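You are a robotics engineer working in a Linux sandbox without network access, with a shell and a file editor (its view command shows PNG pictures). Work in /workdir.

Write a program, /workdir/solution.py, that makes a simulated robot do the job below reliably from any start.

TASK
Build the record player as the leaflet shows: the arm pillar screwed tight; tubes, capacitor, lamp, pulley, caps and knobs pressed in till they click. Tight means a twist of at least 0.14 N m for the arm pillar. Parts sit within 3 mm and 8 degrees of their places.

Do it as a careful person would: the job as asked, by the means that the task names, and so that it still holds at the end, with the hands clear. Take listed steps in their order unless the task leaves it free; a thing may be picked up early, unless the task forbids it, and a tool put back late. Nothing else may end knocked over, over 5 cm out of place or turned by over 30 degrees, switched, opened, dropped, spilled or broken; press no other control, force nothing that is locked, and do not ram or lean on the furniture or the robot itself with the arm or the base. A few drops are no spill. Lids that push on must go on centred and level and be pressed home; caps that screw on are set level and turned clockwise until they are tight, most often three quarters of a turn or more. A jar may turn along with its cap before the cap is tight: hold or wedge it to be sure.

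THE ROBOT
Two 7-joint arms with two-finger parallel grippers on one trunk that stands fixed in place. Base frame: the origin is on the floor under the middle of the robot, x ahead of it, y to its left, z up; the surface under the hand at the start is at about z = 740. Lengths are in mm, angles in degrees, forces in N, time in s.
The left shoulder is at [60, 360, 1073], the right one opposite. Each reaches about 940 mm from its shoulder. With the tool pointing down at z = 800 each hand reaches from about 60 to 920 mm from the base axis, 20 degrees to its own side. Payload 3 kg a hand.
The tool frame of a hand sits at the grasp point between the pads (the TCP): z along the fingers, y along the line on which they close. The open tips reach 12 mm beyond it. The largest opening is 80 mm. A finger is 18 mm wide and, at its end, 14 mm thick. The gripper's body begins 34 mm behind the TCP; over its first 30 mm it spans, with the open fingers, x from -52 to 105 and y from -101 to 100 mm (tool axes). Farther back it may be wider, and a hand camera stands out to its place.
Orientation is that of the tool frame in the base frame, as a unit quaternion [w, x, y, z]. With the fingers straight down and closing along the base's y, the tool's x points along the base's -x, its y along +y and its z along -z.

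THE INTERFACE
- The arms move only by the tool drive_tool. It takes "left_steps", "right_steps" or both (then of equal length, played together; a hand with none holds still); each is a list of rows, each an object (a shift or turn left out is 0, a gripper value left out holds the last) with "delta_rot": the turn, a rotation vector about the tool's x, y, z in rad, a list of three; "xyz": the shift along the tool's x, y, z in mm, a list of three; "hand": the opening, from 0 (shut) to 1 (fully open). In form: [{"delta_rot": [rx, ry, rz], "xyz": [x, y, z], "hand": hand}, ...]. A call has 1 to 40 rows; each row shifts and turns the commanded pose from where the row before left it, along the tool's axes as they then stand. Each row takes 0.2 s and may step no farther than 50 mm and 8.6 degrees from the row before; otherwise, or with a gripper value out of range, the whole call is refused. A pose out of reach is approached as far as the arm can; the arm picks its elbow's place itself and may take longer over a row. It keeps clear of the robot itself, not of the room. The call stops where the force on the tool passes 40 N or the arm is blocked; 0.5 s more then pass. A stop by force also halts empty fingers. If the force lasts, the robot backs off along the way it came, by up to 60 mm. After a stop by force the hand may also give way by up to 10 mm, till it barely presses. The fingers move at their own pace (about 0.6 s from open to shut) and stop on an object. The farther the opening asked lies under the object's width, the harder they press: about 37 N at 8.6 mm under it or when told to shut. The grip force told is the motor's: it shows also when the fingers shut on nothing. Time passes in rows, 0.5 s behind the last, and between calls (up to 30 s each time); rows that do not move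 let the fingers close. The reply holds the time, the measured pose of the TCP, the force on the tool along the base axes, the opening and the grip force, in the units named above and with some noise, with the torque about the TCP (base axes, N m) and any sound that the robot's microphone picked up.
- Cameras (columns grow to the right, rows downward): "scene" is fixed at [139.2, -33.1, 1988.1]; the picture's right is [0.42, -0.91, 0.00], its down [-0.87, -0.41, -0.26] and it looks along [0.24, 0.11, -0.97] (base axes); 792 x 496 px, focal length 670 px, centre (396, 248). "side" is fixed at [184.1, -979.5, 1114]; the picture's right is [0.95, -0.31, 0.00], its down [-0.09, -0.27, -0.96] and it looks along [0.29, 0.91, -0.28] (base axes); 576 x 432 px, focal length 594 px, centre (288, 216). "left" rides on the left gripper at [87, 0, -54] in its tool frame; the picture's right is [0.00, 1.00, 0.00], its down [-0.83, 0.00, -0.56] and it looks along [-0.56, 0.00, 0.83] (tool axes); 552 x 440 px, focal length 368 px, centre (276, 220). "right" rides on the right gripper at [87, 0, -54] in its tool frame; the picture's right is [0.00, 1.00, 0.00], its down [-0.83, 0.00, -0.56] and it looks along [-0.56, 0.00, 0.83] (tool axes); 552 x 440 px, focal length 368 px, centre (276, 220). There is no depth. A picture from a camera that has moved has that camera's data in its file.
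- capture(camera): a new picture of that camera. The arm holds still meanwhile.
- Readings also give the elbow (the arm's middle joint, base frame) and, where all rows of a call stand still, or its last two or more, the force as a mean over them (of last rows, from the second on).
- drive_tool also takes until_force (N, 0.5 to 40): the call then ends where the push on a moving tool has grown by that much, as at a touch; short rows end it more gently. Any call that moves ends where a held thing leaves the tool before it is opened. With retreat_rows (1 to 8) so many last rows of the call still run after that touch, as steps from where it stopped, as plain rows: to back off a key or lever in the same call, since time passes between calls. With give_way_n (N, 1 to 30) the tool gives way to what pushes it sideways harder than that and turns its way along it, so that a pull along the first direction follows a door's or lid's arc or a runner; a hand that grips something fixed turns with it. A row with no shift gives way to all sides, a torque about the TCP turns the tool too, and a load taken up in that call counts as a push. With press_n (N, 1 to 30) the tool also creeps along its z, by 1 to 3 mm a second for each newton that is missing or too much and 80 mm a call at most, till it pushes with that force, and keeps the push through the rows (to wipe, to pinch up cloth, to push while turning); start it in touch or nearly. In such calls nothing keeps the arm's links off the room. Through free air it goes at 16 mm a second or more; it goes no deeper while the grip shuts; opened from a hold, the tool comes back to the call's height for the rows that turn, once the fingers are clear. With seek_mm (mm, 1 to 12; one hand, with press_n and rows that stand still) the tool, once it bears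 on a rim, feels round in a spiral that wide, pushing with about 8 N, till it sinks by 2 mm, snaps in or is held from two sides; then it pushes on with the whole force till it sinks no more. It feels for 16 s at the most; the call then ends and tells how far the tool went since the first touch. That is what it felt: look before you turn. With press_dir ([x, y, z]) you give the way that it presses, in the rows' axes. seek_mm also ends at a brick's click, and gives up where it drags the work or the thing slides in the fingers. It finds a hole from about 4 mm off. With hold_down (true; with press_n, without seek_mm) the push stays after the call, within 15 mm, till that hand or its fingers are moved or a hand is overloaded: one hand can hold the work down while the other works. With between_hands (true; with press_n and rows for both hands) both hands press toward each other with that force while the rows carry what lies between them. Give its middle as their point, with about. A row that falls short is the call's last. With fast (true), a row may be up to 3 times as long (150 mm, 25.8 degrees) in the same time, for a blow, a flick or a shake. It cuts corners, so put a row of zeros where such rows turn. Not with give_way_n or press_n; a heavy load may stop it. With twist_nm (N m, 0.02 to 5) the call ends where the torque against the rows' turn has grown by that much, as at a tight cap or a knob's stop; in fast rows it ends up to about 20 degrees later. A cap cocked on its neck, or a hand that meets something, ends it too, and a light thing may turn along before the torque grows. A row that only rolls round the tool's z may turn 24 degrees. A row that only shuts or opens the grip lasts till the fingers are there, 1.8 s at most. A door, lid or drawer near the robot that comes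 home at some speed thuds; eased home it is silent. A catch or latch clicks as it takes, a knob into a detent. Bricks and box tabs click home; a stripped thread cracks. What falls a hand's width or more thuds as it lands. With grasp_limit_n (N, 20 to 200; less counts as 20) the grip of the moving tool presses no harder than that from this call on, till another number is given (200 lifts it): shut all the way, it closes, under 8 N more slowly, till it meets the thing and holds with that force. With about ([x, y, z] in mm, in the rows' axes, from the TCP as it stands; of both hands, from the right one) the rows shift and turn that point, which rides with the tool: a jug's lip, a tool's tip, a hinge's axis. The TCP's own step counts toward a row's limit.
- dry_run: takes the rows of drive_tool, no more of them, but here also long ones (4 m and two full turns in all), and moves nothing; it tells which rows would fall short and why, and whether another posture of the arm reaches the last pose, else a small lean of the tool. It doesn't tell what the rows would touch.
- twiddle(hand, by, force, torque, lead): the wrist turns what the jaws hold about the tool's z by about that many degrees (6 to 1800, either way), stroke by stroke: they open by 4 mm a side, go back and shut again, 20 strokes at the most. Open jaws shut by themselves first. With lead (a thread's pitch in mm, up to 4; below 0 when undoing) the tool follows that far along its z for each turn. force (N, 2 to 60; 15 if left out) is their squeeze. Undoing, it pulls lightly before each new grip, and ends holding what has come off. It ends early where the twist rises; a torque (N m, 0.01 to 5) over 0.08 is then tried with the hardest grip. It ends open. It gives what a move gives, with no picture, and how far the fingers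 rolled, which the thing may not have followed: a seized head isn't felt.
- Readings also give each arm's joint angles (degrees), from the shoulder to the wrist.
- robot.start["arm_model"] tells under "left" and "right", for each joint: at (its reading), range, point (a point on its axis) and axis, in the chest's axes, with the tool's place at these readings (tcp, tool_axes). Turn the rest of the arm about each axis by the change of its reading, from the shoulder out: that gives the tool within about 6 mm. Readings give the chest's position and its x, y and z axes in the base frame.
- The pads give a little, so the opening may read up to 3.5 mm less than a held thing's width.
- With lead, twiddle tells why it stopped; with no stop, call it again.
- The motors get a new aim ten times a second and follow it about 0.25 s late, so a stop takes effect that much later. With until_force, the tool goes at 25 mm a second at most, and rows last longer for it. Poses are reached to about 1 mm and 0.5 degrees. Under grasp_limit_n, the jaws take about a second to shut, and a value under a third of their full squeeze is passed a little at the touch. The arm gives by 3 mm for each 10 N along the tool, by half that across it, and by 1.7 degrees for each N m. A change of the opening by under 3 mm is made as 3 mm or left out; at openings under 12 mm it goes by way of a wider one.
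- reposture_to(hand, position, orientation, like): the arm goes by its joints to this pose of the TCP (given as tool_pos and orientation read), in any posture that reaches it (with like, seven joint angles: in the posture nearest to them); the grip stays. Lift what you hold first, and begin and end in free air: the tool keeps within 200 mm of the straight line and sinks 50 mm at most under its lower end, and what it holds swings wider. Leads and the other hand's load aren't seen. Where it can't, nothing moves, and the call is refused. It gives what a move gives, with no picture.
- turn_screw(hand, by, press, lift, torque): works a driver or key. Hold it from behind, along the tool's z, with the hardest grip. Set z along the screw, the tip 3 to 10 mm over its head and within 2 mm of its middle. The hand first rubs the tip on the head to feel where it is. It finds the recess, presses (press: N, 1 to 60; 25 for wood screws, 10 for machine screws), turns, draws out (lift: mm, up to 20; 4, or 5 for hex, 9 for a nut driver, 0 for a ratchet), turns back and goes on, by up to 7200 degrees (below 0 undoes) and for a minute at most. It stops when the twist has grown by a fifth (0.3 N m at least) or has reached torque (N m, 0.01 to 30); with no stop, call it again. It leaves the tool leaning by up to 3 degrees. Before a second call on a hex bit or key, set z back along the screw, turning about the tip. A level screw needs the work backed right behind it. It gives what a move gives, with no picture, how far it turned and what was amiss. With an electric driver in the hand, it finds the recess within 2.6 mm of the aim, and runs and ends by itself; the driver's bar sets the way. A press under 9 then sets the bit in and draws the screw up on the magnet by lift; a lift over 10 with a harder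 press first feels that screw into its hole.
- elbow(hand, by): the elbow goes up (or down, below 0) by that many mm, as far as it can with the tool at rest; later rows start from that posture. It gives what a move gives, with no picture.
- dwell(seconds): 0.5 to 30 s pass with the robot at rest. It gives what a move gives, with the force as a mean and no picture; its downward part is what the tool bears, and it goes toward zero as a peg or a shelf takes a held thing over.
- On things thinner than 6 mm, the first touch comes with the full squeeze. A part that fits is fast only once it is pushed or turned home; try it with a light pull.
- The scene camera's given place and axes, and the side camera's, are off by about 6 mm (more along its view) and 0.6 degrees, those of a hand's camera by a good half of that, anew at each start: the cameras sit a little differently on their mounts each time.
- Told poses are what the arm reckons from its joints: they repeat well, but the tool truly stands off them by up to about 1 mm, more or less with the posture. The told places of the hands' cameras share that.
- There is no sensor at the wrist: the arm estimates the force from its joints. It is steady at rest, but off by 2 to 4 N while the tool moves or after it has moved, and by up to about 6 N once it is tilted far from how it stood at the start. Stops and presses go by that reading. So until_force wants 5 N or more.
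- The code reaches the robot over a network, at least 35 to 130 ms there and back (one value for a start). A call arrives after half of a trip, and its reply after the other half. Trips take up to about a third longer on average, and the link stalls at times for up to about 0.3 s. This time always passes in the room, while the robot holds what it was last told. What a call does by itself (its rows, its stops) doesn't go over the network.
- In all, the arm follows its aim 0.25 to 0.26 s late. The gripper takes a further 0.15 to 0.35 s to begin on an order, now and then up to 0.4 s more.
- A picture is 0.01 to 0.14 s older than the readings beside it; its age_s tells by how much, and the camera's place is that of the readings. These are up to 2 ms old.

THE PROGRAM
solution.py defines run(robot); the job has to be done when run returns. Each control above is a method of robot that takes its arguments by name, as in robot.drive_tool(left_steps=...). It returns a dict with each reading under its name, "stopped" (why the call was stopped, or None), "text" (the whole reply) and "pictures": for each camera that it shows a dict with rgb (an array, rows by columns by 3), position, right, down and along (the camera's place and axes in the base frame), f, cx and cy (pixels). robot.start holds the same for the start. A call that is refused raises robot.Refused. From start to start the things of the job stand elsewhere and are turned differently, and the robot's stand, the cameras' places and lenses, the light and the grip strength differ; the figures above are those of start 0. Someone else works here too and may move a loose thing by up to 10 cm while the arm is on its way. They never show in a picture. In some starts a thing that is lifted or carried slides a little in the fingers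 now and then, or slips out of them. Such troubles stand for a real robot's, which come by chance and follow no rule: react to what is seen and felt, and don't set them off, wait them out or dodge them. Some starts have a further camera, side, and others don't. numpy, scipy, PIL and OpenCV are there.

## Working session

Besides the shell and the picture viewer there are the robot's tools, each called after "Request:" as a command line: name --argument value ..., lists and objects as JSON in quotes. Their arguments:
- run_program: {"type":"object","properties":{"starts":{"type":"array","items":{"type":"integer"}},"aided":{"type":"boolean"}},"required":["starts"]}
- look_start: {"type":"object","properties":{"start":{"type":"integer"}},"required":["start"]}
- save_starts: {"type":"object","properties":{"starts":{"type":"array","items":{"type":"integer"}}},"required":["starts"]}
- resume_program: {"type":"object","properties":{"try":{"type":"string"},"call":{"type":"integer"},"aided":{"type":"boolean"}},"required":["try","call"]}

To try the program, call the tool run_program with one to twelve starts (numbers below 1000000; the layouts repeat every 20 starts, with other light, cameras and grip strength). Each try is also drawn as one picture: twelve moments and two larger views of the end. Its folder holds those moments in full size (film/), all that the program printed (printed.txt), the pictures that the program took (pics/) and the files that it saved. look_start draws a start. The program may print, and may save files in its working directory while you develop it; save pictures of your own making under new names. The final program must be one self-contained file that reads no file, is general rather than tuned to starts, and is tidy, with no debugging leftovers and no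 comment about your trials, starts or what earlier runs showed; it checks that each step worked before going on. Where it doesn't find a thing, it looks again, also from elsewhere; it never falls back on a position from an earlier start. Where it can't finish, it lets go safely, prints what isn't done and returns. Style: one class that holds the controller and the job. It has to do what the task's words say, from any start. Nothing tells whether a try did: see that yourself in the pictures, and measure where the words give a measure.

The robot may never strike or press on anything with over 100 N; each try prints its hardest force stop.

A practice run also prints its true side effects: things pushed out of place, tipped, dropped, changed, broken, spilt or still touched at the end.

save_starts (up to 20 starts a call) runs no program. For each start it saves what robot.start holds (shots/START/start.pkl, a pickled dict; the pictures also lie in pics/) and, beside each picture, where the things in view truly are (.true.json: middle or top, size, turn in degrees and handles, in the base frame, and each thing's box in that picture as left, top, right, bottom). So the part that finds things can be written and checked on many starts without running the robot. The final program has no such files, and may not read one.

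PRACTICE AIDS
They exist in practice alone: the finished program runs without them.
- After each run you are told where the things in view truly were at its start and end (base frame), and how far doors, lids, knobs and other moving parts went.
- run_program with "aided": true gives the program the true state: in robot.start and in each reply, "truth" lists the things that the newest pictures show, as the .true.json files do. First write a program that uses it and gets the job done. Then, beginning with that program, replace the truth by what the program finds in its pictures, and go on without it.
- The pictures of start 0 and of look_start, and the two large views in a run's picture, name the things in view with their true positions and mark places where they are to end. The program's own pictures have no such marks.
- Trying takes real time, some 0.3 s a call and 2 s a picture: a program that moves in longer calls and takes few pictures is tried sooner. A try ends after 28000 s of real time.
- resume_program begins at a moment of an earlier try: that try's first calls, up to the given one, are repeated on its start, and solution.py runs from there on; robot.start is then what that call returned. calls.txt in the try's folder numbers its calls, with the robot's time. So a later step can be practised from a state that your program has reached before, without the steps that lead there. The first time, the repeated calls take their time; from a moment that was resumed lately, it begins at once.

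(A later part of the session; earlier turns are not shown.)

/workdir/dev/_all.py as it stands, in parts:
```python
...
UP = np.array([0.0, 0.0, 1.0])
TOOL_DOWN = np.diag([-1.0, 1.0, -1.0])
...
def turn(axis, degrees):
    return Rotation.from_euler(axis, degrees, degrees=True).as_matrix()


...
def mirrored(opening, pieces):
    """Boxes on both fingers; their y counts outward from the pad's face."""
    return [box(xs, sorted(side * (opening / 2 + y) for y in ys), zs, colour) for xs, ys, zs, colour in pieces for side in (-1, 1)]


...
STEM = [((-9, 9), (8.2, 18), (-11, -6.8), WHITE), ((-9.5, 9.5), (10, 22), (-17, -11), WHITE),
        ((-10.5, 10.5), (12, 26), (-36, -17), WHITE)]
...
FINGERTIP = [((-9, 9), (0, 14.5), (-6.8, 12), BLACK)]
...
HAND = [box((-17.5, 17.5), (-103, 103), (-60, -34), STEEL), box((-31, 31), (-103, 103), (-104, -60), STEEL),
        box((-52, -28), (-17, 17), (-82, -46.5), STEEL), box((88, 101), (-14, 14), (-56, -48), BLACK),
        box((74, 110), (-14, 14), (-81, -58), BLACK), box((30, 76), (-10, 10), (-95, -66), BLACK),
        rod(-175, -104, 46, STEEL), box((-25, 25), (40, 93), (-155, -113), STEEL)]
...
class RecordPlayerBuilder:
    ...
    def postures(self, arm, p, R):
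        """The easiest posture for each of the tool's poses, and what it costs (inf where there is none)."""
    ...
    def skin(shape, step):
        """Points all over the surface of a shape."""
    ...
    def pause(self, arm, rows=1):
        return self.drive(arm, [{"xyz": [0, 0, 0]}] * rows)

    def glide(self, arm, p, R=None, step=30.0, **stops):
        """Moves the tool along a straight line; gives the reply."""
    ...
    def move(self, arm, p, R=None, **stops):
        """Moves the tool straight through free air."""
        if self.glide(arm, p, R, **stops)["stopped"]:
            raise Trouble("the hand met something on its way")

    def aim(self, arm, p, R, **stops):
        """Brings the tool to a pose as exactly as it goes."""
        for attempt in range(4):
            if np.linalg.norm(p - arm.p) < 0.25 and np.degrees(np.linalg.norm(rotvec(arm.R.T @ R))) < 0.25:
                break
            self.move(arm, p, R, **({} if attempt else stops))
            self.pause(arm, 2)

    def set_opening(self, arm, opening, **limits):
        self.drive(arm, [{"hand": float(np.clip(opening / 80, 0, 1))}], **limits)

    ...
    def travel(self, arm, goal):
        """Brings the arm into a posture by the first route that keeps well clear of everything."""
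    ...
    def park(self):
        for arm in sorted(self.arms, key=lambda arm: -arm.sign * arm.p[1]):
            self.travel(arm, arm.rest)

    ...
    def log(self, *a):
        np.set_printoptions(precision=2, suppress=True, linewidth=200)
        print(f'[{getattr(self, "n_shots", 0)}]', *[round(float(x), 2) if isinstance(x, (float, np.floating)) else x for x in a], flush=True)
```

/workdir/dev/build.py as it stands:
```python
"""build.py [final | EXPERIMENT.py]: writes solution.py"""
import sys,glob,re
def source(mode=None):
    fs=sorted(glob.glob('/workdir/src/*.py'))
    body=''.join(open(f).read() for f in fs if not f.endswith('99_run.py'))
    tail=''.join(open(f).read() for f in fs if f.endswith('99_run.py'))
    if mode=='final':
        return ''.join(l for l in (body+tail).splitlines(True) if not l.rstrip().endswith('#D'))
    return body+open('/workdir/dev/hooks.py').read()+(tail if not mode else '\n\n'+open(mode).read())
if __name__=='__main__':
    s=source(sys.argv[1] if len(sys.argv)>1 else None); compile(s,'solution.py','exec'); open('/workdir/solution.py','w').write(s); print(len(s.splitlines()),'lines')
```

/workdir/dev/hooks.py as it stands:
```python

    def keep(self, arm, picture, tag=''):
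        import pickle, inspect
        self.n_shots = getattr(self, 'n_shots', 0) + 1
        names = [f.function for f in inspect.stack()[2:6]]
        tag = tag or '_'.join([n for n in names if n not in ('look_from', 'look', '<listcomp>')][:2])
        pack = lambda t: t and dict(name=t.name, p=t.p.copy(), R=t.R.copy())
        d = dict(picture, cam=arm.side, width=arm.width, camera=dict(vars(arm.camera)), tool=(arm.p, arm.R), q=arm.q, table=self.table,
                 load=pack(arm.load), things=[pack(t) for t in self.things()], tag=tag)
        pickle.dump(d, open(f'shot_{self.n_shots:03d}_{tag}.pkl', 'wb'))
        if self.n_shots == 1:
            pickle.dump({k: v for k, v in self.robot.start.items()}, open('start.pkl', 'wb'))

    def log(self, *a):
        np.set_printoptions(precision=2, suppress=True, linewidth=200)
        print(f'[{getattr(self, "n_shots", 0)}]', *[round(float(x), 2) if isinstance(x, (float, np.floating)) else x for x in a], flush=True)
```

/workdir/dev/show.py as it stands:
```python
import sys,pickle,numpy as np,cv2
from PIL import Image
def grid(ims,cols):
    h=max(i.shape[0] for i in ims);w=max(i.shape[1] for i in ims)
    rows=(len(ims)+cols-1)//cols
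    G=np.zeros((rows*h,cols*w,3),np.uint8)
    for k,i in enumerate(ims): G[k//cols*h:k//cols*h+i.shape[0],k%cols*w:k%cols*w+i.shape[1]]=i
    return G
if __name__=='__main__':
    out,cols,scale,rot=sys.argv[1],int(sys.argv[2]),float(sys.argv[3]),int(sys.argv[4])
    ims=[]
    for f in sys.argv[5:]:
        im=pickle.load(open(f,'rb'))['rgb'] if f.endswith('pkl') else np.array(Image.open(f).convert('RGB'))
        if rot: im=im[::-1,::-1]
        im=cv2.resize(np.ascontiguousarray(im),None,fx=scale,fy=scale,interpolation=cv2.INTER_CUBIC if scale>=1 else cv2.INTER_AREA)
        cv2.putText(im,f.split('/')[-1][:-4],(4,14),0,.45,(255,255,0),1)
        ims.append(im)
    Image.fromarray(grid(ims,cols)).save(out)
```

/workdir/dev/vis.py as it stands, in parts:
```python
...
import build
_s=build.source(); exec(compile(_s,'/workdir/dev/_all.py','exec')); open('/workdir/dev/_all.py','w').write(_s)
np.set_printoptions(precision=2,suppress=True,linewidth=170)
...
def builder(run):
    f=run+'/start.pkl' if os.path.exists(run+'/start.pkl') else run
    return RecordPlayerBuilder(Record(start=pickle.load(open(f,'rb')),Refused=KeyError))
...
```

Request:
run_program --starts '[10,11,12,13,14,15,16,17,18,19]' --aided true

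```text
start 10: the program ran to its end; ended at 163 s after 130 calls; force stops 0; side effects: none; picture: runs/010_start10/film.png
truly, at the start (base frame, mm): idler wheel middle [549.0, 189.0, 745.0], turned -90.0 degrees; platter bearing middle [477.0, 111.0, 750.0], turned -156.0 degrees; platter middle [748.0, 372.0, 760.0], turned -74.0 degrees; output transformer middle [841.0, -409.0, 760.0], turned -79.0 degrees; arm rest middle [734.0, -454.0, 762.0], turned 31.0 degrees; tone arm middle [773.0, -326.0, 753.0], turned 98.0 degrees; counterweight middle [729.0, -249.0, 747.0], turned 5.0 degrees; motor pulley middle [547.0, 441.0, 749.0], turned -121.0 degrees; spindle cap middle [854.0, 137.0, 748.0], turned -111.0 degrees; amplifier tube middle [475.0, 36.0, 755.0], turned 92.0 degrees; amplifier tube middle [545.0, 352.0, 755.0], turned 57.0 degrees; capacitor middle [503.0, -453.0, 756.0], turned 143.0 degrees; pilot lamp middle [859.0, -80.0, 749.0], turned 49.0 degrees; arm pillar middle [492.0, -165.0, 753.0], turned 51.0 degrees; pivot cap middle [809.0, -249.0, 748.0], turned 175.0 degrees; control knob middle [713.0, -532.0, 749.0], turned -119.0 degrees
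truly, at the end (base frame, mm): idler wheel middle [549.0, 189.0, 745.0], turned -90.0 degrees; platter bearing middle [477.0, 111.0, 750.0], turned -156.0 degrees; platter middle [748.0, 372.0, 760.0], turned -74.0 degrees; output transformer middle [841.0, -409.0, 760.0], turned -79.0 degrees; arm rest middle [734.0, -454.0, 762.0], turned 31.0 degrees; tone arm middle [773.0, -326.0, 753.0], turned 98.0 degrees; counterweight middle [729.0, -249.0, 747.0], turned 5.0 degrees; motor pulley middle [547.0, 441.0, 749.0], turned -121.0 degrees; spindle cap middle [854.0, 137.0, 748.0], turned -111.0 degrees; amplifier tube middle [475.0, 36.0, 755.0], turned 92.0 degrees; amplifier tube middle [545.0, 352.0, 755.0], turned 57.0 degrees; capacitor middle [503.0, -453.0, 756.0], turned 143.0 degrees; pilot lamp middle [859.0, -80.0, 749.0], turned 49.0 degrees; arm pillar middle [492.0, -165.0, 753.0], turned 51.0 degrees; pivot cap middle [809.0, -249.0, 748.0], turned 175.0 degrees; control knob middle [713.0, -532.0, 749.0], turned -119.0 degrees
[34] deck [674.45 -50.13 802.33] 0.01 18 16 108

start 11: the program ran to its end; ended at 156 s after 127 calls; force stops 0; side effects: none; picture: runs/010_start11/film.png
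truly, at the start (base frame, mm): idler wheel middle [472.0, 417.0, 745.0], turned 94.0 degrees; platter bearing middle [531.0, 434.0, 750.0], turned -114.0 degrees; platter middle [675.0, 390.0, 760.0], turned -88.0 degrees; output transformer middle [540.0, -109.0, 760.0], turned -176.0 degrees; arm rest middle [482.0, -410.0, 762.0], turned -127.0 degrees; tone arm middle [844.0, -228.0, 753.0], turned 162.0 degrees; counterweight middle [506.0, 39.0, 747.0], turned -64.0 degrees; motor pulley middle [474.0, 292.0, 749.0], turned 156.0 degrees; spindle cap middle [505.0, 349.0, 748.0], turned -64.0 degrees; amplifier tube middle [674.0, 574.0, 755.0], turned -149.0 degrees; amplifier tube middle [553.0, 562.0, 755.0], turned -86.0 degrees; capacitor middle [594.0, -287.0, 756.0], turned -71.0 degrees; pilot lamp middle [663.0, -312.0, 749.0], turned 145.0 degrees; arm pillar middle [660.0, -131.0, 753.0], turned 11.0 degrees; pivot cap middle [524.0, -221.0, 748.0], turned 87.0 degrees; control knob middle [518.0, 112.0, 749.0], turned 107.0 degrees
truly, at the end (base frame, mm): idler wheel middle [472.0, 417.0, 745.0], turned 94.0 degrees; platter bearing middle [531.0, 434.0, 750.0], turned -114.0 degrees; platter middle [675.0, 390.0, 760.0], turned -88.0 degrees; output transformer middle [540.0, -109.0, 760.0], turned -176.0 degrees; arm rest middle [482.0, -410.0, 762.0], turned -127.0 degrees; tone arm middle [844.0, -228.0, 753.0], turned 162.0 degrees; counterweight middle [506.0, 39.0, 747.0], turned -64.0 degrees; motor pulley middle [474.0, 292.0, 749.0], turned 156.0 degrees; spindle cap middle [505.0, 349.0, 748.0], turned -64.0 degrees; amplifier tube middle [674.0, 574.0, 755.0], turned -149.0 degrees; amplifier tube middle [553.0, 562.0, 755.0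], turned -86.0 degrees; capacitor middle [594.0, -287.0, 756.0], turned -71.0 degrees; pilot lamp middle [663.0, -312.0, 749.0], turned 145.0 degrees; arm pillar middle [660.0, -131.0, 753.0], turned 11.0 degrees; pivot cap middle [524.0, -221.0, 748.0], turned 87.0 degrees; control knob middle [518.0, 112.0, 749.0], turned 107.0 degrees
[34] deck [675.02  99.78 802.42] -0.04 18 16 109

start 12: the program ran to its end; ended at 154 s after 128 calls; force stops 0; side effects: none; picture: runs/010_start12/film.png
truly, at the start (base frame, mm): idler wheel middle [620.0, 370.0, 745.0], turned 78.0 degrees; platter bearing middle [426.0, 152.0, 750.0], turned 122.0 degrees; platter middle [576.0, 204.0, 760.0], turned 177.0 degrees; output transformer middle [471.0, -537.0, 760.0], turned -179.0 degrees; arm rest middle [371.0, -505.0, 762.0], turned -97.0 degrees; tone arm middle [469.0, -316.0, 753.0], turned 93.0 degrees; counterweight middle [561.0, -475.0, 747.0], turned -134.0 degrees; motor pulley middle [406.0, 7.0, 749.0], turned 154.0 degrees; spindle cap middle [440.0, 257.0, 748.0], turned -24.0 degrees; amplifier tube middle [492.0, 363.0, 755.0], turned 115.0 degrees; amplifier tube middle [544.0, 362.0, 755.0], turned 91.0 degrees; capacitor middle [743.0, -425.0, 756.0], turned -126.0 degrees; pilot lamp middle [430.0, -438.0, 749.0], turned -17.0 degrees; arm pillar middle [762.0, -319.0, 753.0], turned -59.0 degrees; pivot cap middle [626.0, -403.0, 748.0], turned -170.0 degrees; control knob middle [396.0, -76.0, 749.0], turned -41.0 degrees
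truly, at the end (base frame, mm): idler wheel middle [620.0, 370.0, 745.0], turned 78.0 degrees; platter bearing middle [426.0, 152.0, 750.0], turned 122.0 degrees; platter middle [576.0, 204.0, 760.0], turned 177.0 degrees; output transformer middle [471.0, -537.0, 760.0], turned -179.0 degrees; arm rest middle [371.0, -505.0, 762.0], turned -97.0 degrees; tone arm middle [469.0, -316.0, 753.0], turned 93.0 degrees; counterweight middle [561.0, -475.0, 747.0], turned -134.0 degrees; motor pulley middle [406.0, 7.0, 749.0], turned 154.0 degrees; spindle cap middle [440.0, 257.0, 748.0], turned -24.0 degrees; amplifier tube middle [492.0, 363.0, 755.0], turned 115.0 degrees; amplifier tube middle [544.0, 362.0, 755.0], turned 91.0 degrees; capacitor middle [743.0, -425.0, 756.0], turned -126.0 degrees; pilot lamp middle [430.0, -438.0, 749.0], turned -17.0 degrees; arm pillar middle [762.0, -319.0, 753.0], turned -59.0 degrees; pivot cap middle [626.0, -403.0, 748.0], turned -170.0 degrees; control knob middle [396.0, -76.0, 749.0], turned -41.0 degrees
[34] deck [574.82 -99.91 802.18] -0.13 18 16 110

start 13: the program ran to its end; ended at 158 s after 126 calls; force stops 0; side effects: none; picture: runs/010_start13/film.png
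truly, at the start (base frame, mm): idler wheel middle [503.0, 331.0, 745.0], turned 174.0 degrees; platter bearing middle [556.0, 465.0, 750.0], turned -43.0 degrees; platter middle [760.0, 334.0, 760.0], turned -87.0 degrees; output transformer middle [801.0, -410.0, 760.0], turned -143.0 degrees; arm rest middle [599.0, -281.0, 762.0], turned -127.0 degrees; tone arm middle [576.0, -221.0, 753.0], turned -87.0 degrees; counterweight middle [499.0, -308.0, 747.0], turned -68.0 degrees; motor pulley middle [454.0, 406.0, 749.0], turned 109.0 degrees; spindle cap middle [467.0, -9.0, 748.0], turned -7.0 degrees; amplifier tube middle [605.0, 283.0, 755.0], turned -18.0 degrees; amplifier tube middle [448.0, 69.0, 755.0], turned -47.0 degrees; capacitor middle [554.0, -466.0, 756.0], turned -10.0 degrees; pilot lamp middle [493.0, -404.0, 749.0], turned 174.0 degrees; arm pillar middle [727.0, -480.0, 753.0], turned -78.0 degrees; pivot cap middle [451.0, -100.0, 748.0], turned -26.0 degrees; control knob middle [540.0, -377.0, 749.0], turned 164.0 degrees
truly, at the end (base frame, mm): idler wheel middle [503.0, 331.0, 745.0], turned 174.0 degrees; platter bearing middle [556.0, 465.0, 750.0], turned -43.0 degrees; platter middle [760.0, 334.0, 760.0], turned -87.0 degrees; output transformer middle [801.0, -410.0, 760.0], turned -143.0 degrees; arm rest middle [599.0, -281.0, 762.0], turned -127.0 degrees; tone arm middle [576.0, -221.0, 753.0], turned -87.0 degrees; counterweight middle [499.0, -308.0, 747.0], turned -68.0 degrees; motor pulley middle [454.0, 406.0, 749.0], turned 109.0 degrees; spindle cap middle [467.0, -9.0, 748.0], turned -7.0 degrees; amplifier tube middle [605.0, 283.0, 755.0], turned -18.0 degrees; amplifier tube middle [448.0, 69.0, 755.0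], turned -47.0 degrees; capacitor middle [554.0, -466.0, 756.0], turned -10.0 degrees; pilot lamp middle [493.0, -404.0, 749.0], turned 174.0 degrees; arm pillar middle [727.0, -480.0, 753.0], turned -78.0 degrees; pivot cap middle [451.0, -100.0, 748.0], turned -26.0 degrees; control knob middle [540.0, -377.0, 749.0], turned 164.0 degrees
[34] deck [625.1    0.18 802.75] 0.06 18 16 113

start 14: the program ran to its end; ended at 157 s after 127 calls; force stops 0; side effects: none; picture: runs/010_start14/film.png
truly, at the start (base frame, mm): idler wheel middle [555.0, 347.0, 745.0], turned 37.0 degrees; platter bearing middle [758.0, 342.0, 750.0], turned 48.0 degrees; platter middle [728.0, 198.0, 760.0], turned -94.0 degrees; output transformer middle [759.0, -353.0, 760.0], turned 68.0 degrees; arm rest middle [731.0, -610.0, 762.0], turned 156.0 degrees; tone arm middle [838.0, -440.0, 753.0], turned 6.0 degrees; counterweight middle [699.0, -329.0, 747.0], turned 40.0 degrees; motor pulley middle [518.0, 62.0, 749.0], turned -42.0 degrees; spindle cap middle [572.0, 192.0, 748.0], turned -93.0 degrees; amplifier tube middle [508.0, 143.0, 755.0], turned -65.0 degrees; amplifier tube middle [675.0, 372.0, 755.0], turned -4.0 degrees; capacitor middle [510.0, -222.0, 756.0], turned 103.0 degrees; pilot lamp middle [466.0, -408.0, 749.0], turned 46.0 degrees; arm pillar middle [556.0, -316.0, 753.0], turned -80.0 degrees; pivot cap middle [640.0, -380.0, 748.0], turned -129.0 degrees; control knob middle [544.0, -427.0, 749.0], turned -146.0 degrees
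truly, at the end (base frame, mm): idler wheel middle [555.0, 347.0, 745.0], turned 37.0 degrees; platter bearing middle [758.0, 342.0, 750.0], turned 48.0 degrees; platter middle [728.0, 198.0, 760.0], turned -94.0 degrees; output transformer middle [759.0, -353.0, 760.0], turned 68.0 degrees; arm rest middle [731.0, -610.0, 762.0], turned 156.0 degrees; tone arm middle [838.0, -440.0, 753.0], turned 6.0 degrees; counterweight middle [699.0, -329.0, 747.0], turned 40.0 degrees; motor pulley middle [518.0, 62.0, 749.0], turned -42.0 degrees; spindle cap middle [572.0, 192.0, 748.0], turned -93.0 degrees; amplifier tube middle [508.0, 143.0, 755.0], turned -65.0 degrees; amplifier tube middle [675.0, 372.0, 755.0], turned -4.0 degrees; capacitor middle [510.0, -222.0, 756.0], turned 103.0 degrees; pilot lamp middle [466.0, -408.0, 749.0], turned 46.0 degrees; arm pillar middle [556.0, -316.0, 753.0], turned -80.0 degrees; pivot cap middle [640.0, -380.0, 748.0], turned -129.0 degrees; control knob middle [544.0, -427.0, 749.0], turned -146.0 degrees
[34] deck [ 674.66 -100.32  802.  ] -0.01 18 16 113

start 15: the program ran to its end; ended at 156 s after 127 calls; force stops 0; side effects: none; picture: runs/010_start15/film.png
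truly, at the start (base frame, mm): idler wheel middle [453.0, 223.0, 745.0], turned 30.0 degrees; platter bearing middle [394.0, 264.0, 750.0], turned 112.0 degrees; platter middle [699.0, 424.0, 760.0], turned -86.0 degrees; output transformer middle [501.0, -438.0, 760.0], turned 142.0 degrees; arm rest middle [404.0, -147.0, 762.0], turned -151.0 degrees; tone arm middle [548.0, -213.0, 753.0], turned -95.0 degrees; counterweight middle [701.0, -502.0, 747.0], turned -58.0 degrees; motor pulley middle [366.0, 219.0, 749.0], turned 25.0 degrees; spindle cap middle [637.0, 233.0, 748.0], turned 122.0 degrees; amplifier tube middle [538.0, 436.0, 755.0], turned 23.0 degrees; amplifier tube middle [558.0, 229.0, 755.0], turned 36.0 degrees; capacitor middle [561.0, -288.0, 756.0], turned -25.0 degrees; pilot lamp middle [400.0, -311.0, 749.0], turned 59.0 degrees; arm pillar middle [681.0, -370.0, 753.0], turned 113.0 degrees; pivot cap middle [412.0, -89.0, 748.0], turned -33.0 degrees; control knob middle [388.0, -396.0, 749.0], turned 86.0 degrees
truly, at the end (base frame, mm): idler wheel middle [453.0, 223.0, 745.0], turned 30.0 degrees; platter bearing middle [394.0, 264.0, 750.0], turned 112.0 degrees; platter middle [699.0, 424.0, 760.0], turned -86.0 degrees; output transformer middle [501.0, -438.0, 760.0], turned 142.0 degrees; arm rest middle [404.0, -147.0, 762.0], turned -151.0 degrees; tone arm middle [548.0, -213.0, 753.0], turned -95.0 degrees; counterweight middle [701.0, -502.0, 747.0], turned -58.0 degrees; motor pulley middle [366.0, 219.0, 749.0], turned 25.0 degrees; spindle cap middle [637.0, 233.0, 748.0], turned 122.0 degrees; amplifier tube middle [538.0, 436.0, 755.0], turned 23.0 degrees; amplifier tube middle [558.0, 229.0, 755.0], turned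 36.0 degrees; capacitor middle [561.0, -288.0, 756.0], turned -25.0 degrees; pilot lamp middle [400.0, -311.0, 749.0], turned 59.0 degrees; arm pillar middle [681.0, -370.0, 753.0], turned 113.0 degrees; pivot cap middle [412.0, -89.0, 748.0], turned -33.0 degrees; control knob middle [388.0, -396.0, 749.0], turned 86.0 degrees
[34] deck [574.94  -0.11 802.21] 0.09 18 16 110

start 16: the program ran to its end; ended at 173 s after 128 calls; force stops 0; side effects: none; picture: runs/010_start16/film.png
truly, at the start (base frame, mm): idler wheel middle [371.0, 94.0, 745.0], turned 2.0 degrees; platter bearing middle [458.0, 156.0, 750.0], turned 120.0 degrees; platter middle [691.0, 302.0, 760.0], turned 3.0 degrees; output transformer middle [809.0, -489.0, 760.0], turned 119.0 degrees; arm rest middle [664.0, -552.0, 762.0], turned 97.0 degrees; tone arm middle [494.0, -373.0, 753.0], turned 106.0 degrees; counterweight middle [409.0, -125.0, 747.0], turned -75.0 degrees; motor pulley middle [633.0, 164.0, 749.0], turned -110.0 degrees; spindle cap middle [435.0, 209.0, 748.0], turned -147.0 degrees; amplifier tube middle [382.0, -3.0, 755.0], turned -92.0 degrees; amplifier tube middle [414.0, 332.0, 755.0], turned 85.0 degrees; capacitor middle [626.0, -615.0, 756.0], turned 177.0 degrees; pilot lamp middle [402.0, -234.0, 749.0], turned -43.0 degrees; arm pillar middle [447.0, -638.0, 753.0], turned 42.0 degrees; pivot cap middle [753.0, -203.0, 748.0], turned -153.0 degrees; control knob middle [579.0, -463.0, 749.0], turned 47.0 degrees
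truly, at the end (base frame, mm): idler wheel middle [371.0, 94.0, 745.0], turned 2.0 degrees; platter bearing middle [458.0, 156.0, 750.0], turned 120.0 degrees; platter middle [691.0, 302.0, 760.0], turned 3.0 degrees; output transformer middle [809.0, -489.0, 760.0], turned 119.0 degrees; arm rest middle [664.0, -552.0, 762.0], turned 97.0 degrees; tone arm middle [494.0, -373.0, 753.0], turned 106.0 degrees; counterweight middle [409.0, -125.0, 747.0], turned -75.0 degrees; motor pulley middle [633.0, 164.0, 749.0], turned -110.0 degrees; spindle cap middle [435.0, 209.0, 748.0], turned -147.0 degrees; amplifier tube middle [382.0, -3.0, 755.0], turned -92.0 degrees; amplifier tube middle [414.0, 332.0, 755.0], turned 85.0 degrees; capacitor middle [626.0, -615.0, 756.0], turned 177.0 degrees; pilot lamp middle [402.0, -234.0, 749.0], turned -43.0 degrees; arm pillar middle [447.0, -638.0, 753.0], turned 42.0 degrees; pivot cap middle [753.0, -203.0, 748.0], turned -153.0 degrees; control knob middle [579.0, -463.0, 749.0], turned 47.0 degrees
[34] deck [574.47 -99.77 802.07] -0.0 18 16 116

start 17: the program ran to its end; ended at 165 s after 127 calls; force stops 0; side effects: none; picture: runs/010_start17/film.png
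truly, at the start (base frame, mm): idler wheel middle [490.0, 291.0, 745.0], turned 38.0 degrees; platter bearing middle [396.0, 265.0, 750.0], turned -41.0 degrees; platter middle [693.0, 442.0, 760.0], turned -110.0 degrees; output transformer middle [764.0, -301.0, 760.0], turned -27.0 degrees; arm rest middle [648.0, -286.0, 762.0], turned -99.0 degrees; tone arm middle [585.0, -190.0, 753.0], turned -89.0 degrees; counterweight middle [536.0, -321.0, 747.0], turned -106.0 degrees; motor pulley middle [386.0, 92.0, 749.0], turned 17.0 degrees; spindle cap middle [428.0, 520.0, 748.0], turned -23.0 degrees; amplifier tube middle [444.0, 451.0, 755.0], turned 17.0 degrees; amplifier tube middle [595.0, 275.0, 755.0], turned 109.0 degrees; capacitor middle [594.0, -394.0, 756.0], turned 101.0 degrees; pilot lamp middle [596.0, -289.0, 749.0], turned 63.0 degrees; arm pillar middle [741.0, -205.0, 753.0], turned 73.0 degrees; pivot cap middle [407.0, -269.0, 748.0], turned -125.0 degrees; control knob middle [744.0, -59.0, 749.0], turned 162.0 degrees
truly, at the end (base frame, mm): idler wheel middle [490.0, 291.0, 745.0], turned 38.0 degrees; platter bearing middle [396.0, 265.0, 750.0], turned -41.0 degrees; platter middle [693.0, 442.0, 760.0], turned -110.0 degrees; output transformer middle [764.0, -301.0, 760.0], turned -27.0 degrees; arm rest middle [648.0, -286.0, 762.0], turned -99.0 degrees; tone arm middle [585.0, -190.0, 753.0], turned -89.0 degrees; counterweight middle [536.0, -321.0, 747.0], turned -106.0 degrees; motor pulley middle [386.0, 92.0, 749.0], turned 17.0 degrees; spindle cap middle [428.0, 520.0, 748.0], turned -23.0 degrees; amplifier tube middle [444.0, 451.0, 755.0], turned 17.0 degrees; amplifier tube middle [595.0, 275.0, 755.0],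 turned 109.0 degrees; capacitor middle [594.0, -394.0, 756.0], turned 101.0 degrees; pilot lamp middle [596.0, -289.0, 749.0], turned 63.0 degrees; arm pillar middle [741.0, -205.0, 753.0], turned 73.0 degrees; pivot cap middle [407.0, -269.0, 748.0], turned -125.0 degrees; control knob middle [744.0, -59.0, 749.0], turned 162.0 degrees
[34] deck [574.75  50.04 801.9 ] -0.07 18 16 113

start 18: the program ran to its end; ended at 150 s after 125 calls; force stops 0; side effects: none; picture: runs/010_start18/film.png
truly, at the start (base frame, mm): idler wheel middle [430.0, 342.0, 745.0], turned 144.0 degrees; platter bearing middle [419.0, 208.0, 750.0], turned -45.0 degrees; platter middle [656.0, 298.0, 760.0], turned -65.0 degrees; output transformer middle [631.0, -526.0, 760.0], turned 27.0 degrees; arm rest middle [631.0, -606.0, 762.0], turned 161.0 degrees; tone arm middle [496.0, -337.0, 753.0], turned -99.0 degrees; counterweight middle [634.0, -431.0, 747.0], turned -33.0 degrees; motor pulley middle [358.0, 195.0, 749.0], turned -110.0 degrees; spindle cap middle [366.0, -36.0, 748.0], turned 97.0 degrees; amplifier tube middle [335.0, 310.0, 755.0], turned -84.0 degrees; capacitor middle [501.0, -526.0, 756.0], turned -86.0 degrees; pilot lamp middle [443.0, -410.0, 749.0], turned 92.0 degrees; arm pillar middle [689.0, -325.0, 753.0], turned 32.0 degrees; pivot cap middle [359.0, -167.0, 748.0], turned 55.0 degrees; control knob middle [424.0, -608.0, 749.0], turned -58.0 degrees; control knob middle [724.0, -398.0, 749.0], turned -4.0 degrees
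truly, at the end (base frame, mm): idler wheel middle [430.0, 342.0, 745.0], turned 144.0 degrees; platter bearing middle [419.0, 208.0, 750.0], turned -45.0 degrees; platter middle [656.0, 298.0, 760.0], turned -65.0 degrees; output transformer middle [631.0, -526.0, 760.0], turned 27.0 degrees; arm rest middle [631.0, -606.0, 762.0], turned 161.0 degrees; tone arm middle [496.0, -337.0, 753.0], turned -99.0 degrees; counterweight middle [634.0, -431.0, 747.0], turned -33.0 degrees; motor pulley middle [358.0, 195.0, 749.0], turned -110.0 degrees; spindle cap middle [366.0, -36.0, 748.0], turned 97.0 degrees; amplifier tube middle [489.0, 154.0, 755.0], turned -95.0 degrees; amplifier tube middle [335.0, 310.0, 755.0], turned -84.0 degrees; capacitor middle [501.0, -526.0, 756.0], turned -86.0 degrees; pilot lamp middle [443.0, -410.0, 749.0], turned 92.0 degrees; arm pillar middle [689.0, -325.0, 753.0], turned 32.0 degrees; pivot cap middle [359.0, -167.0, 748.0], turned 55.0 degrees; control knob middle [424.0, -608.0, 749.0], turned -58.0 degrees
[34] deck [ 524.73 -100.33  802.09] 0.04 18 16 108

start 19: the program ran to its end; ended at 161 s after 128 calls; force stops 0; side effects: none; picture: runs/010_start19/film.png
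truly, at the start (base frame, mm): idler wheel middle [384.0, 163.0, 745.0], turned -24.0 degrees; platter bearing middle [385.0, 388.0, 750.0], turned -118.0 degrees; platter middle [607.0, 414.0, 760.0], turned 31.0 degrees; output transformer middle [745.0, 50.0, 760.0], turned -83.0 degrees; arm rest middle [630.0, -290.0, 762.0], turned -164.0 degrees; tone arm middle [520.0, -172.0, 753.0], turned -65.0 degrees; counterweight middle [700.0, -156.0, 747.0], turned -30.0 degrees; motor pulley middle [454.0, 402.0, 749.0], turned 5.0 degrees; spindle cap middle [757.0, 245.0, 748.0], turned -5.0 degrees; amplifier tube middle [416.0, 259.0, 755.0], turned -65.0 degrees; amplifier tube middle [432.0, 317.0, 755.0], turned -54.0 degrees; capacitor middle [370.0, -6.0, 756.0], turned -40.0 degrees; pilot lamp middle [436.0, -381.0, 749.0], turned 131.0 degrees; arm pillar middle [767.0, -164.0, 753.0], turned -154.0 degrees; pivot cap middle [564.0, -395.0, 748.0], turned -51.0 degrees; control knob middle [381.0, -256.0, 749.0], turned 69.0 degrees
truly, at the end (base frame, mm): idler wheel middle [384.0, 163.0, 745.0], turned -24.0 degrees; platter bearing middle [385.0, 388.0, 750.0], turned -118.0 degrees; platter middle [607.0, 414.0, 760.0], turned 31.0 degrees; output transformer middle [745.0, 50.0, 760.0], turned -83.0 degrees; arm rest middle [630.0, -290.0, 762.0], turned -164.0 degrees; tone arm middle [520.0, -172.0, 753.0], turned -65.0 degrees; counterweight middle [700.0, -156.0, 747.0], turned -30.0 degrees; motor pulley middle [454.0, 402.0, 749.0], turned 5.0 degrees; spindle cap middle [757.0, 245.0, 748.0], turned -5.0 degrees; amplifier tube middle [416.0, 259.0, 755.0], turned -65.0 degrees; amplifier tube middle [432.0, 317.0, 755.0], turned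 -54.0 degrees; capacitor middle [370.0, -6.0, 756.0], turned -40.0 degrees; pilot lamp middle [436.0, -381.0, 749.0], turned 131.0 degrees; arm pillar middle [767.0, -164.0, 753.0], turned -154.0 degrees; pivot cap middle [564.0, -395.0, 748.0], turned -51.0 degrees; control knob middle [381.0, -256.0, 749.0], turned 69.0 degrees
[34] deck [575.25  99.81 802.55] 0.1 18 16 113
```

```bash
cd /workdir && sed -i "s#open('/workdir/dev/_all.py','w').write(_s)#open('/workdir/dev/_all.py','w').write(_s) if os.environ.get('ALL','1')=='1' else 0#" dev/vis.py
(nohup python dev/findtest.py 7 8 10 11 12 13 14 0 1 2 > /tmp/fa.txt 2>&1 &) ; (nohup python dev/findtest.py 15 16 17 18 19 3 4 5 6 9 > /tmp/fb.txt 2>&1 &)
cat > dev/e6.py <<'E'
def run(robot):
    b=RecordPlayerBuilder(robot)
    b.park()
    arm=b.arms[1]; b.set_opening(arm,20)
    spot=np.array([440.,-560.,740.])
    for pitch,yaw in ((0,90),(30,90),(50,90),(55,90),(60,90),(70,90),(-30,90),(-35,90),(-40,90),(-50,90)):
        yaw=0 if pitch<=0 else 180
        R=turn('z',yaw)@turn('y',pitch)@TOOL_DOWN
        pts=b.skin(HAND+mirrored(20,FINGERTIP+STEM),3)@R.T; low=-pts[:,2].min()
        q,c=b.postures(arm,(spot+(low+40)*UP)[None],R[None])
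        if not np.isfinite(c[0]): print(pitch,'no posture'); continue
        b.travel(arm,q[0]); b.pause(arm,2)
        b.aim(arm,spot+(low+10)*UP,R); f0=arm.force.copy()
        r=b.glide(arm,spot+(low-12)*UP,R,step=1.5,until_force=7)
        z=arm.p[2]; f=arm.force.copy(); t=r[arm.side+'_wrist_torque']
        b.log(pitch,'model',low,'touch',z-740,'f0',f0,'f',f,'tq',t,r['stopped'])
        if pitch==0: print(r['text'])
        b.move(arm,arm.p+80*UP)
    b.park()
E
python dev/build.py dev/e6.py
```

```text
1196 lines
```

Request:
run_program --starts '[2]' --aided true

```text
start 2: the program ran to its end; ended at 125 s after 96 calls; force stops 1, the hardest at 40 N; side effects: none; picture: runs/011_start2/film.png
truly, at the start (base frame, mm): idler wheel middle [362.0, 374.0, 745.0], turned 28.0 degrees; platter bearing middle [441.0, 338.0, 750.0], turned 77.0 degrees; platter middle [687.0, 493.0, 760.0], turned 67.0 degrees; output transformer middle [834.0, -166.0, 760.0], turned 136.0 degrees; arm rest middle [513.0, -264.0, 762.0], turned 127.0 degrees; tone arm middle [543.0, -138.0, 753.0], turned -89.0 degrees; counterweight middle [760.0, -257.0, 747.0], turned 76.0 degrees; motor pulley middle [455.0, 489.0, 749.0], turned -44.0 degrees; spindle cap middle [753.0, 139.0, 748.0], turned 50.0 degrees; amplifier tube middle [490.0, 415.0, 755.0], turned 133.0 degrees; amplifier tube middle [448.0, 614.0, 755.0], turned -95.0 degrees; capacitor middle [716.0, -147.0, 756.0], turned 127.0 degrees; pilot lamp middle [404.0, -186.0, 749.0], turned 96.0 degrees; arm pillar middle [351.0, -282.0, 753.0], turned 143.0 degrees; pivot cap middle [569.0, -196.0, 748.0], turned -164.0 degrees; control knob middle [722.0, -329.0, 749.0], turned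 -20.0 degrees
truly, at the end (base frame, mm): idler wheel middle [362.0, 374.0, 745.0], turned 28.0 degrees; platter bearing middle [441.0, 338.0, 750.0], turned 77.0 degrees; platter middle [687.0, 493.0, 760.0], turned 67.0 degrees; output transformer middle [834.0, -166.0, 760.0], turned 136.0 degrees; arm rest middle [513.0, -264.0, 762.0], turned 127.0 degrees; tone arm middle [543.0, -138.0, 753.0], turned -89.0 degrees; counterweight middle [760.0, -257.0, 747.0], turned 76.0 degrees; motor pulley middle [455.0, 489.0, 749.0], turned -44.0 degrees; spindle cap middle [753.0, 139.0, 748.0], turned 50.0 degrees; amplifier tube middle [490.0, 415.0, 755.0], turned 133.0 degrees; amplifier tube middle [448.0, 614.0, 755.0], turned -95.0 degrees; capacitor middle [716.0, -147.0, 756.0], turned 127.0 degrees; pilot lamp middle [404.0, -186.0, 749.0], turned 96.0 degrees; arm pillar middle [351.0, -282.0, 753.0], turned 143.0 degrees; pivot cap middle [569.0, -196.0, 748.0], turned -164.0 degrees; control knob middle [722.0, -329.0, 749.0], turned -20.0 degrees
 at 40 N (the readings are from after the stop); the commanded pose is now the measured one
time: 18.8
left_tool_pos: [339.8, 470.3, 1120.0]
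left_orientation: [-0.086, 0.002, 0.996, 0.0]
left_contact_force: [-1.3, -1.3, -1.1]
left_wrist_torque: [0.28, -0.09, -0.13]
left_grip_width: 79.9
left_grasp_force: 0.0
left_joint angles: [-19.9, -40.8, 0.4, 147.0, -3.1, 83.2, -19.2]
left_elbow: [-74.9, 310.0, 1366.1]
right_tool_pos: [440.8, -560.0, 752.5]
right_orientation: [-0.001, 0.003, 1.0, 0.0]
right_contact_force: [-0.1, 1.0, 0.2]
right_wrist_torque: [-0.01, 0.04, 0.17]
right_grip_width: 19.7
right_grasp_force: 0.9
right_joint angles: [1.9, 27.3, -21.1, 144.4, 44.0, 13.7, -60.0]
right_elbow: [273.9, -382.9, 1318.1]
right joints allow a turn about the tool's z of: [200.0, -230.0]
chest position: [0.0, 0.0, 1072.9]
chest axes: [[1.0, 0.0, 0.0], [0.0, 1.0, 0.0], [0.0, 0.0, 1.0]]
stops so far: 1, the hardest at 40 N
stopped in row 9 (right hand): the force on the tool passed its limit at 40 N (the readings are from after the stop); the commanded pose is now the measured one
30 no posture
50 no posture
55 no posture
[0] 60 model 21.78 touch 22.3 f0 [-0.1  1.7 -0.4] f [-0.6  2.7  0. ] tq [-0.02, -0.11, -0.29] stopped in row 9 (right hand): the force on the tool changed by as much as was asked; the commanded pose now lies on the row's line, as far along as the tool got
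[0] 70 model 32.96 touch 33.5 f0 [ 1.4  2.  -1. ] f [-0.2  2.1 -0.9] tq [-0.04, -0.06, -0.11] stopped in row 9 (right hand): the force on the tool changed by as much as was asked; the commanded pose now lies on the row's line, as far along as the tool got
[0] -30 model 14.89 touch 15.2 f0 [-0.3  1.2 -0.6] f [-1.2  0.8 -0.1] tq [0.07, -0.2, -0.01] stopped in row 9 (right hand): the force on the tool changed by as much as was asked; the commanded pose now lies on the row's line, as far along as the tool got
[0] -35 model 18.61 touch 15.4 f0 [ 1.3  0.7 -1.4] f [-0.7  0.7 -1.3] tq [0.04, -0.23, 0.0] stopped in row 12 (right hand): the force on the tool changed by as much as was asked; the commanded pose now lies on the row's line, as far along as the tool got
[0] -40 model 28.15 touch 16.2 f0 [ 0.3  1.5 -0.9] f [-1.7  1.5 -0.4] tq [-0.07, -0.3, 0.03] None
[0] -50 model 46.98 touch 41.5 f0 [-0.5  1.9 -1.3] f [-0.9  1.6  0.5] tq [0.01, -0.09, -0.1] stopped in row 13 (right hand): the force on the tool changed by as much as was asked; the commanded pose now lies on the row's line, as far along as the tool got
```

```bash
cd /workdir
cat > dev/t.py <<'E'
from vis import *
b=builder('runs/009_start2'); a=b.arms[1]
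print(np.degrees(a.limits).T); print(a.points, a.axes, np.degrees(a.zero))
E
python dev/t.py; sed -i 's/spot=np.array(\[440.,-560.,740.\])/spot=np.array([660.,-540.,740.])/; s/for pitch,yaw in .*/for pitch,yaw in ((0,0),(-35,0),(-40,0),(-50,0),(-60,0)):/; s/step=1.5/step=1.0/; /if pitch==0: print/d' dev/e6.py; python dev/build.py dev/e6.py
```

```text
[[-164.  -99. -164.    6. -164.  -33. -209.]
 [ 164.   99.  164.  174.  164.  179.  119.]]
[[  60.  -360.  1072.9]
 [  60.  -360.  1072.9]
 [ -12.5 -367.2 1380.4]
 [  65.7 -349.2 1399.3]
 [ 428.6 -272.1 1270.2]
 [ 428.6 -272.1 1270.2]
 [ 514.8 -254.5 1163.3]] [[ 0.    0.    1.  ]
 [-0.1   1.    0.  ]
 [-0.23 -0.02  0.97]
 [-0.22  0.98 -0.03]
 [ 0.84  0.17 -0.52]
 [-0.2   0.98 -0.  ]
 [ 0.   -0.   -1.  ]] [  5.69 -13.34   7.06 134.55   1.89  58.7   11.59]
1195 lines
```

Request:
run_program --starts '[2]' --aided true

```text
start 2: the program ran to its end; ended at 63 s after 43 calls; force stops 0; side effects: none; picture: runs/012_start2/film.png
truly, at the start (base frame, mm): idler wheel middle [362.0, 374.0, 745.0], turned 28.0 degrees; platter bearing middle [441.0, 338.0, 750.0], turned 77.0 degrees; platter middle [687.0, 493.0, 760.0], turned 67.0 degrees; output transformer middle [834.0, -166.0, 760.0], turned 136.0 degrees; arm rest middle [513.0, -264.0, 762.0], turned 127.0 degrees; tone arm middle [543.0, -138.0, 753.0], turned -89.0 degrees; counterweight middle [760.0, -257.0, 747.0], turned 76.0 degrees; motor pulley middle [455.0, 489.0, 749.0], turned -44.0 degrees; spindle cap middle [753.0, 139.0, 748.0], turned 50.0 degrees; amplifier tube middle [490.0, 415.0, 755.0], turned 133.0 degrees; amplifier tube middle [448.0, 614.0, 755.0], turned -95.0 degrees; capacitor middle [716.0, -147.0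, 756.0], turned 127.0 degrees; pilot lamp middle [404.0, -186.0, 749.0], turned 96.0 degrees; arm pillar middle [351.0, -282.0, 753.0], turned 143.0 degrees; pivot cap middle [569.0, -196.0, 748.0], turned -164.0 degrees; control knob middle [722.0, -329.0, 749.0], turned -20.0 degrees
truly, at the end (base frame, mm): idler wheel middle [362.0, 374.0, 745.0], turned 28.0 degrees; platter bearing middle [441.0, 338.0, 750.0], turned 77.0 degrees; platter middle [687.0, 493.0, 760.0], turned 67.0 degrees; output transformer middle [834.0, -166.0, 760.0], turned 136.0 degrees; arm rest middle [513.0, -264.0, 762.0], turned 127.0 degrees; tone arm middle [543.0, -138.0, 753.0], turned -89.0 degrees; counterweight middle [760.0, -257.0, 747.0], turned 76.0 degrees; motor pulley middle [455.0, 489.0, 749.0], turned -44.0 degrees; spindle cap middle [753.0, 139.0, 748.0], turned 50.0 degrees; amplifier tube middle [490.0, 415.0, 755.0], turned 133.0 degrees; amplifier tube middle [448.0, 614.0, 755.0], turned -95.0 degrees; capacitor middle [716.0, -147.0, 756.0], turned 127.0 degrees; pilot lamp middle [404.0, -186.0, 749.0], turned 96.0 degrees; arm pillar middle [351.0, -282.0, 753.0], turned 143.0 degrees; pivot cap middle [569.0, -196.0, 748.0], turned -164.0 degrees; control knob middle [722.0, -329.0, 749.0], turned -20.0 degrees
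[0] 0 model 12.0 touch 12.4 f0 [-0.1  0.3 -1.8] f [-0.3  0.2 -0.8] tq [0.05, -0.14, 0.06] stopped in row 14 (right hand): the force on the tool changed by as much as was asked; the commanded pose now lies on the row's line, as far along as the tool got
-35 no posture
-40 no posture
[0] -50 model 46.98 touch 40.8 f0 [-0.6  1.9 -0.2] f [-1.3  1.8 -0.5] tq [-0.04, -0.2, -0.04] stopped in row 21 (right hand): the force on the tool changed by as much as was asked; the commanded pose now lies on the row's line, as far along as the tool got
[0] -60 model 66.26 touch 58.8 f0 [ 0.3  2.5 -0.3] f [0.  1.6 0.1] tq [-0.06, 0.01, 0.0] stopped in row 22 (right hand): the force on the tool changed by as much as was asked; the commanded pose now lies on the row's line, as far along as the tool got
```

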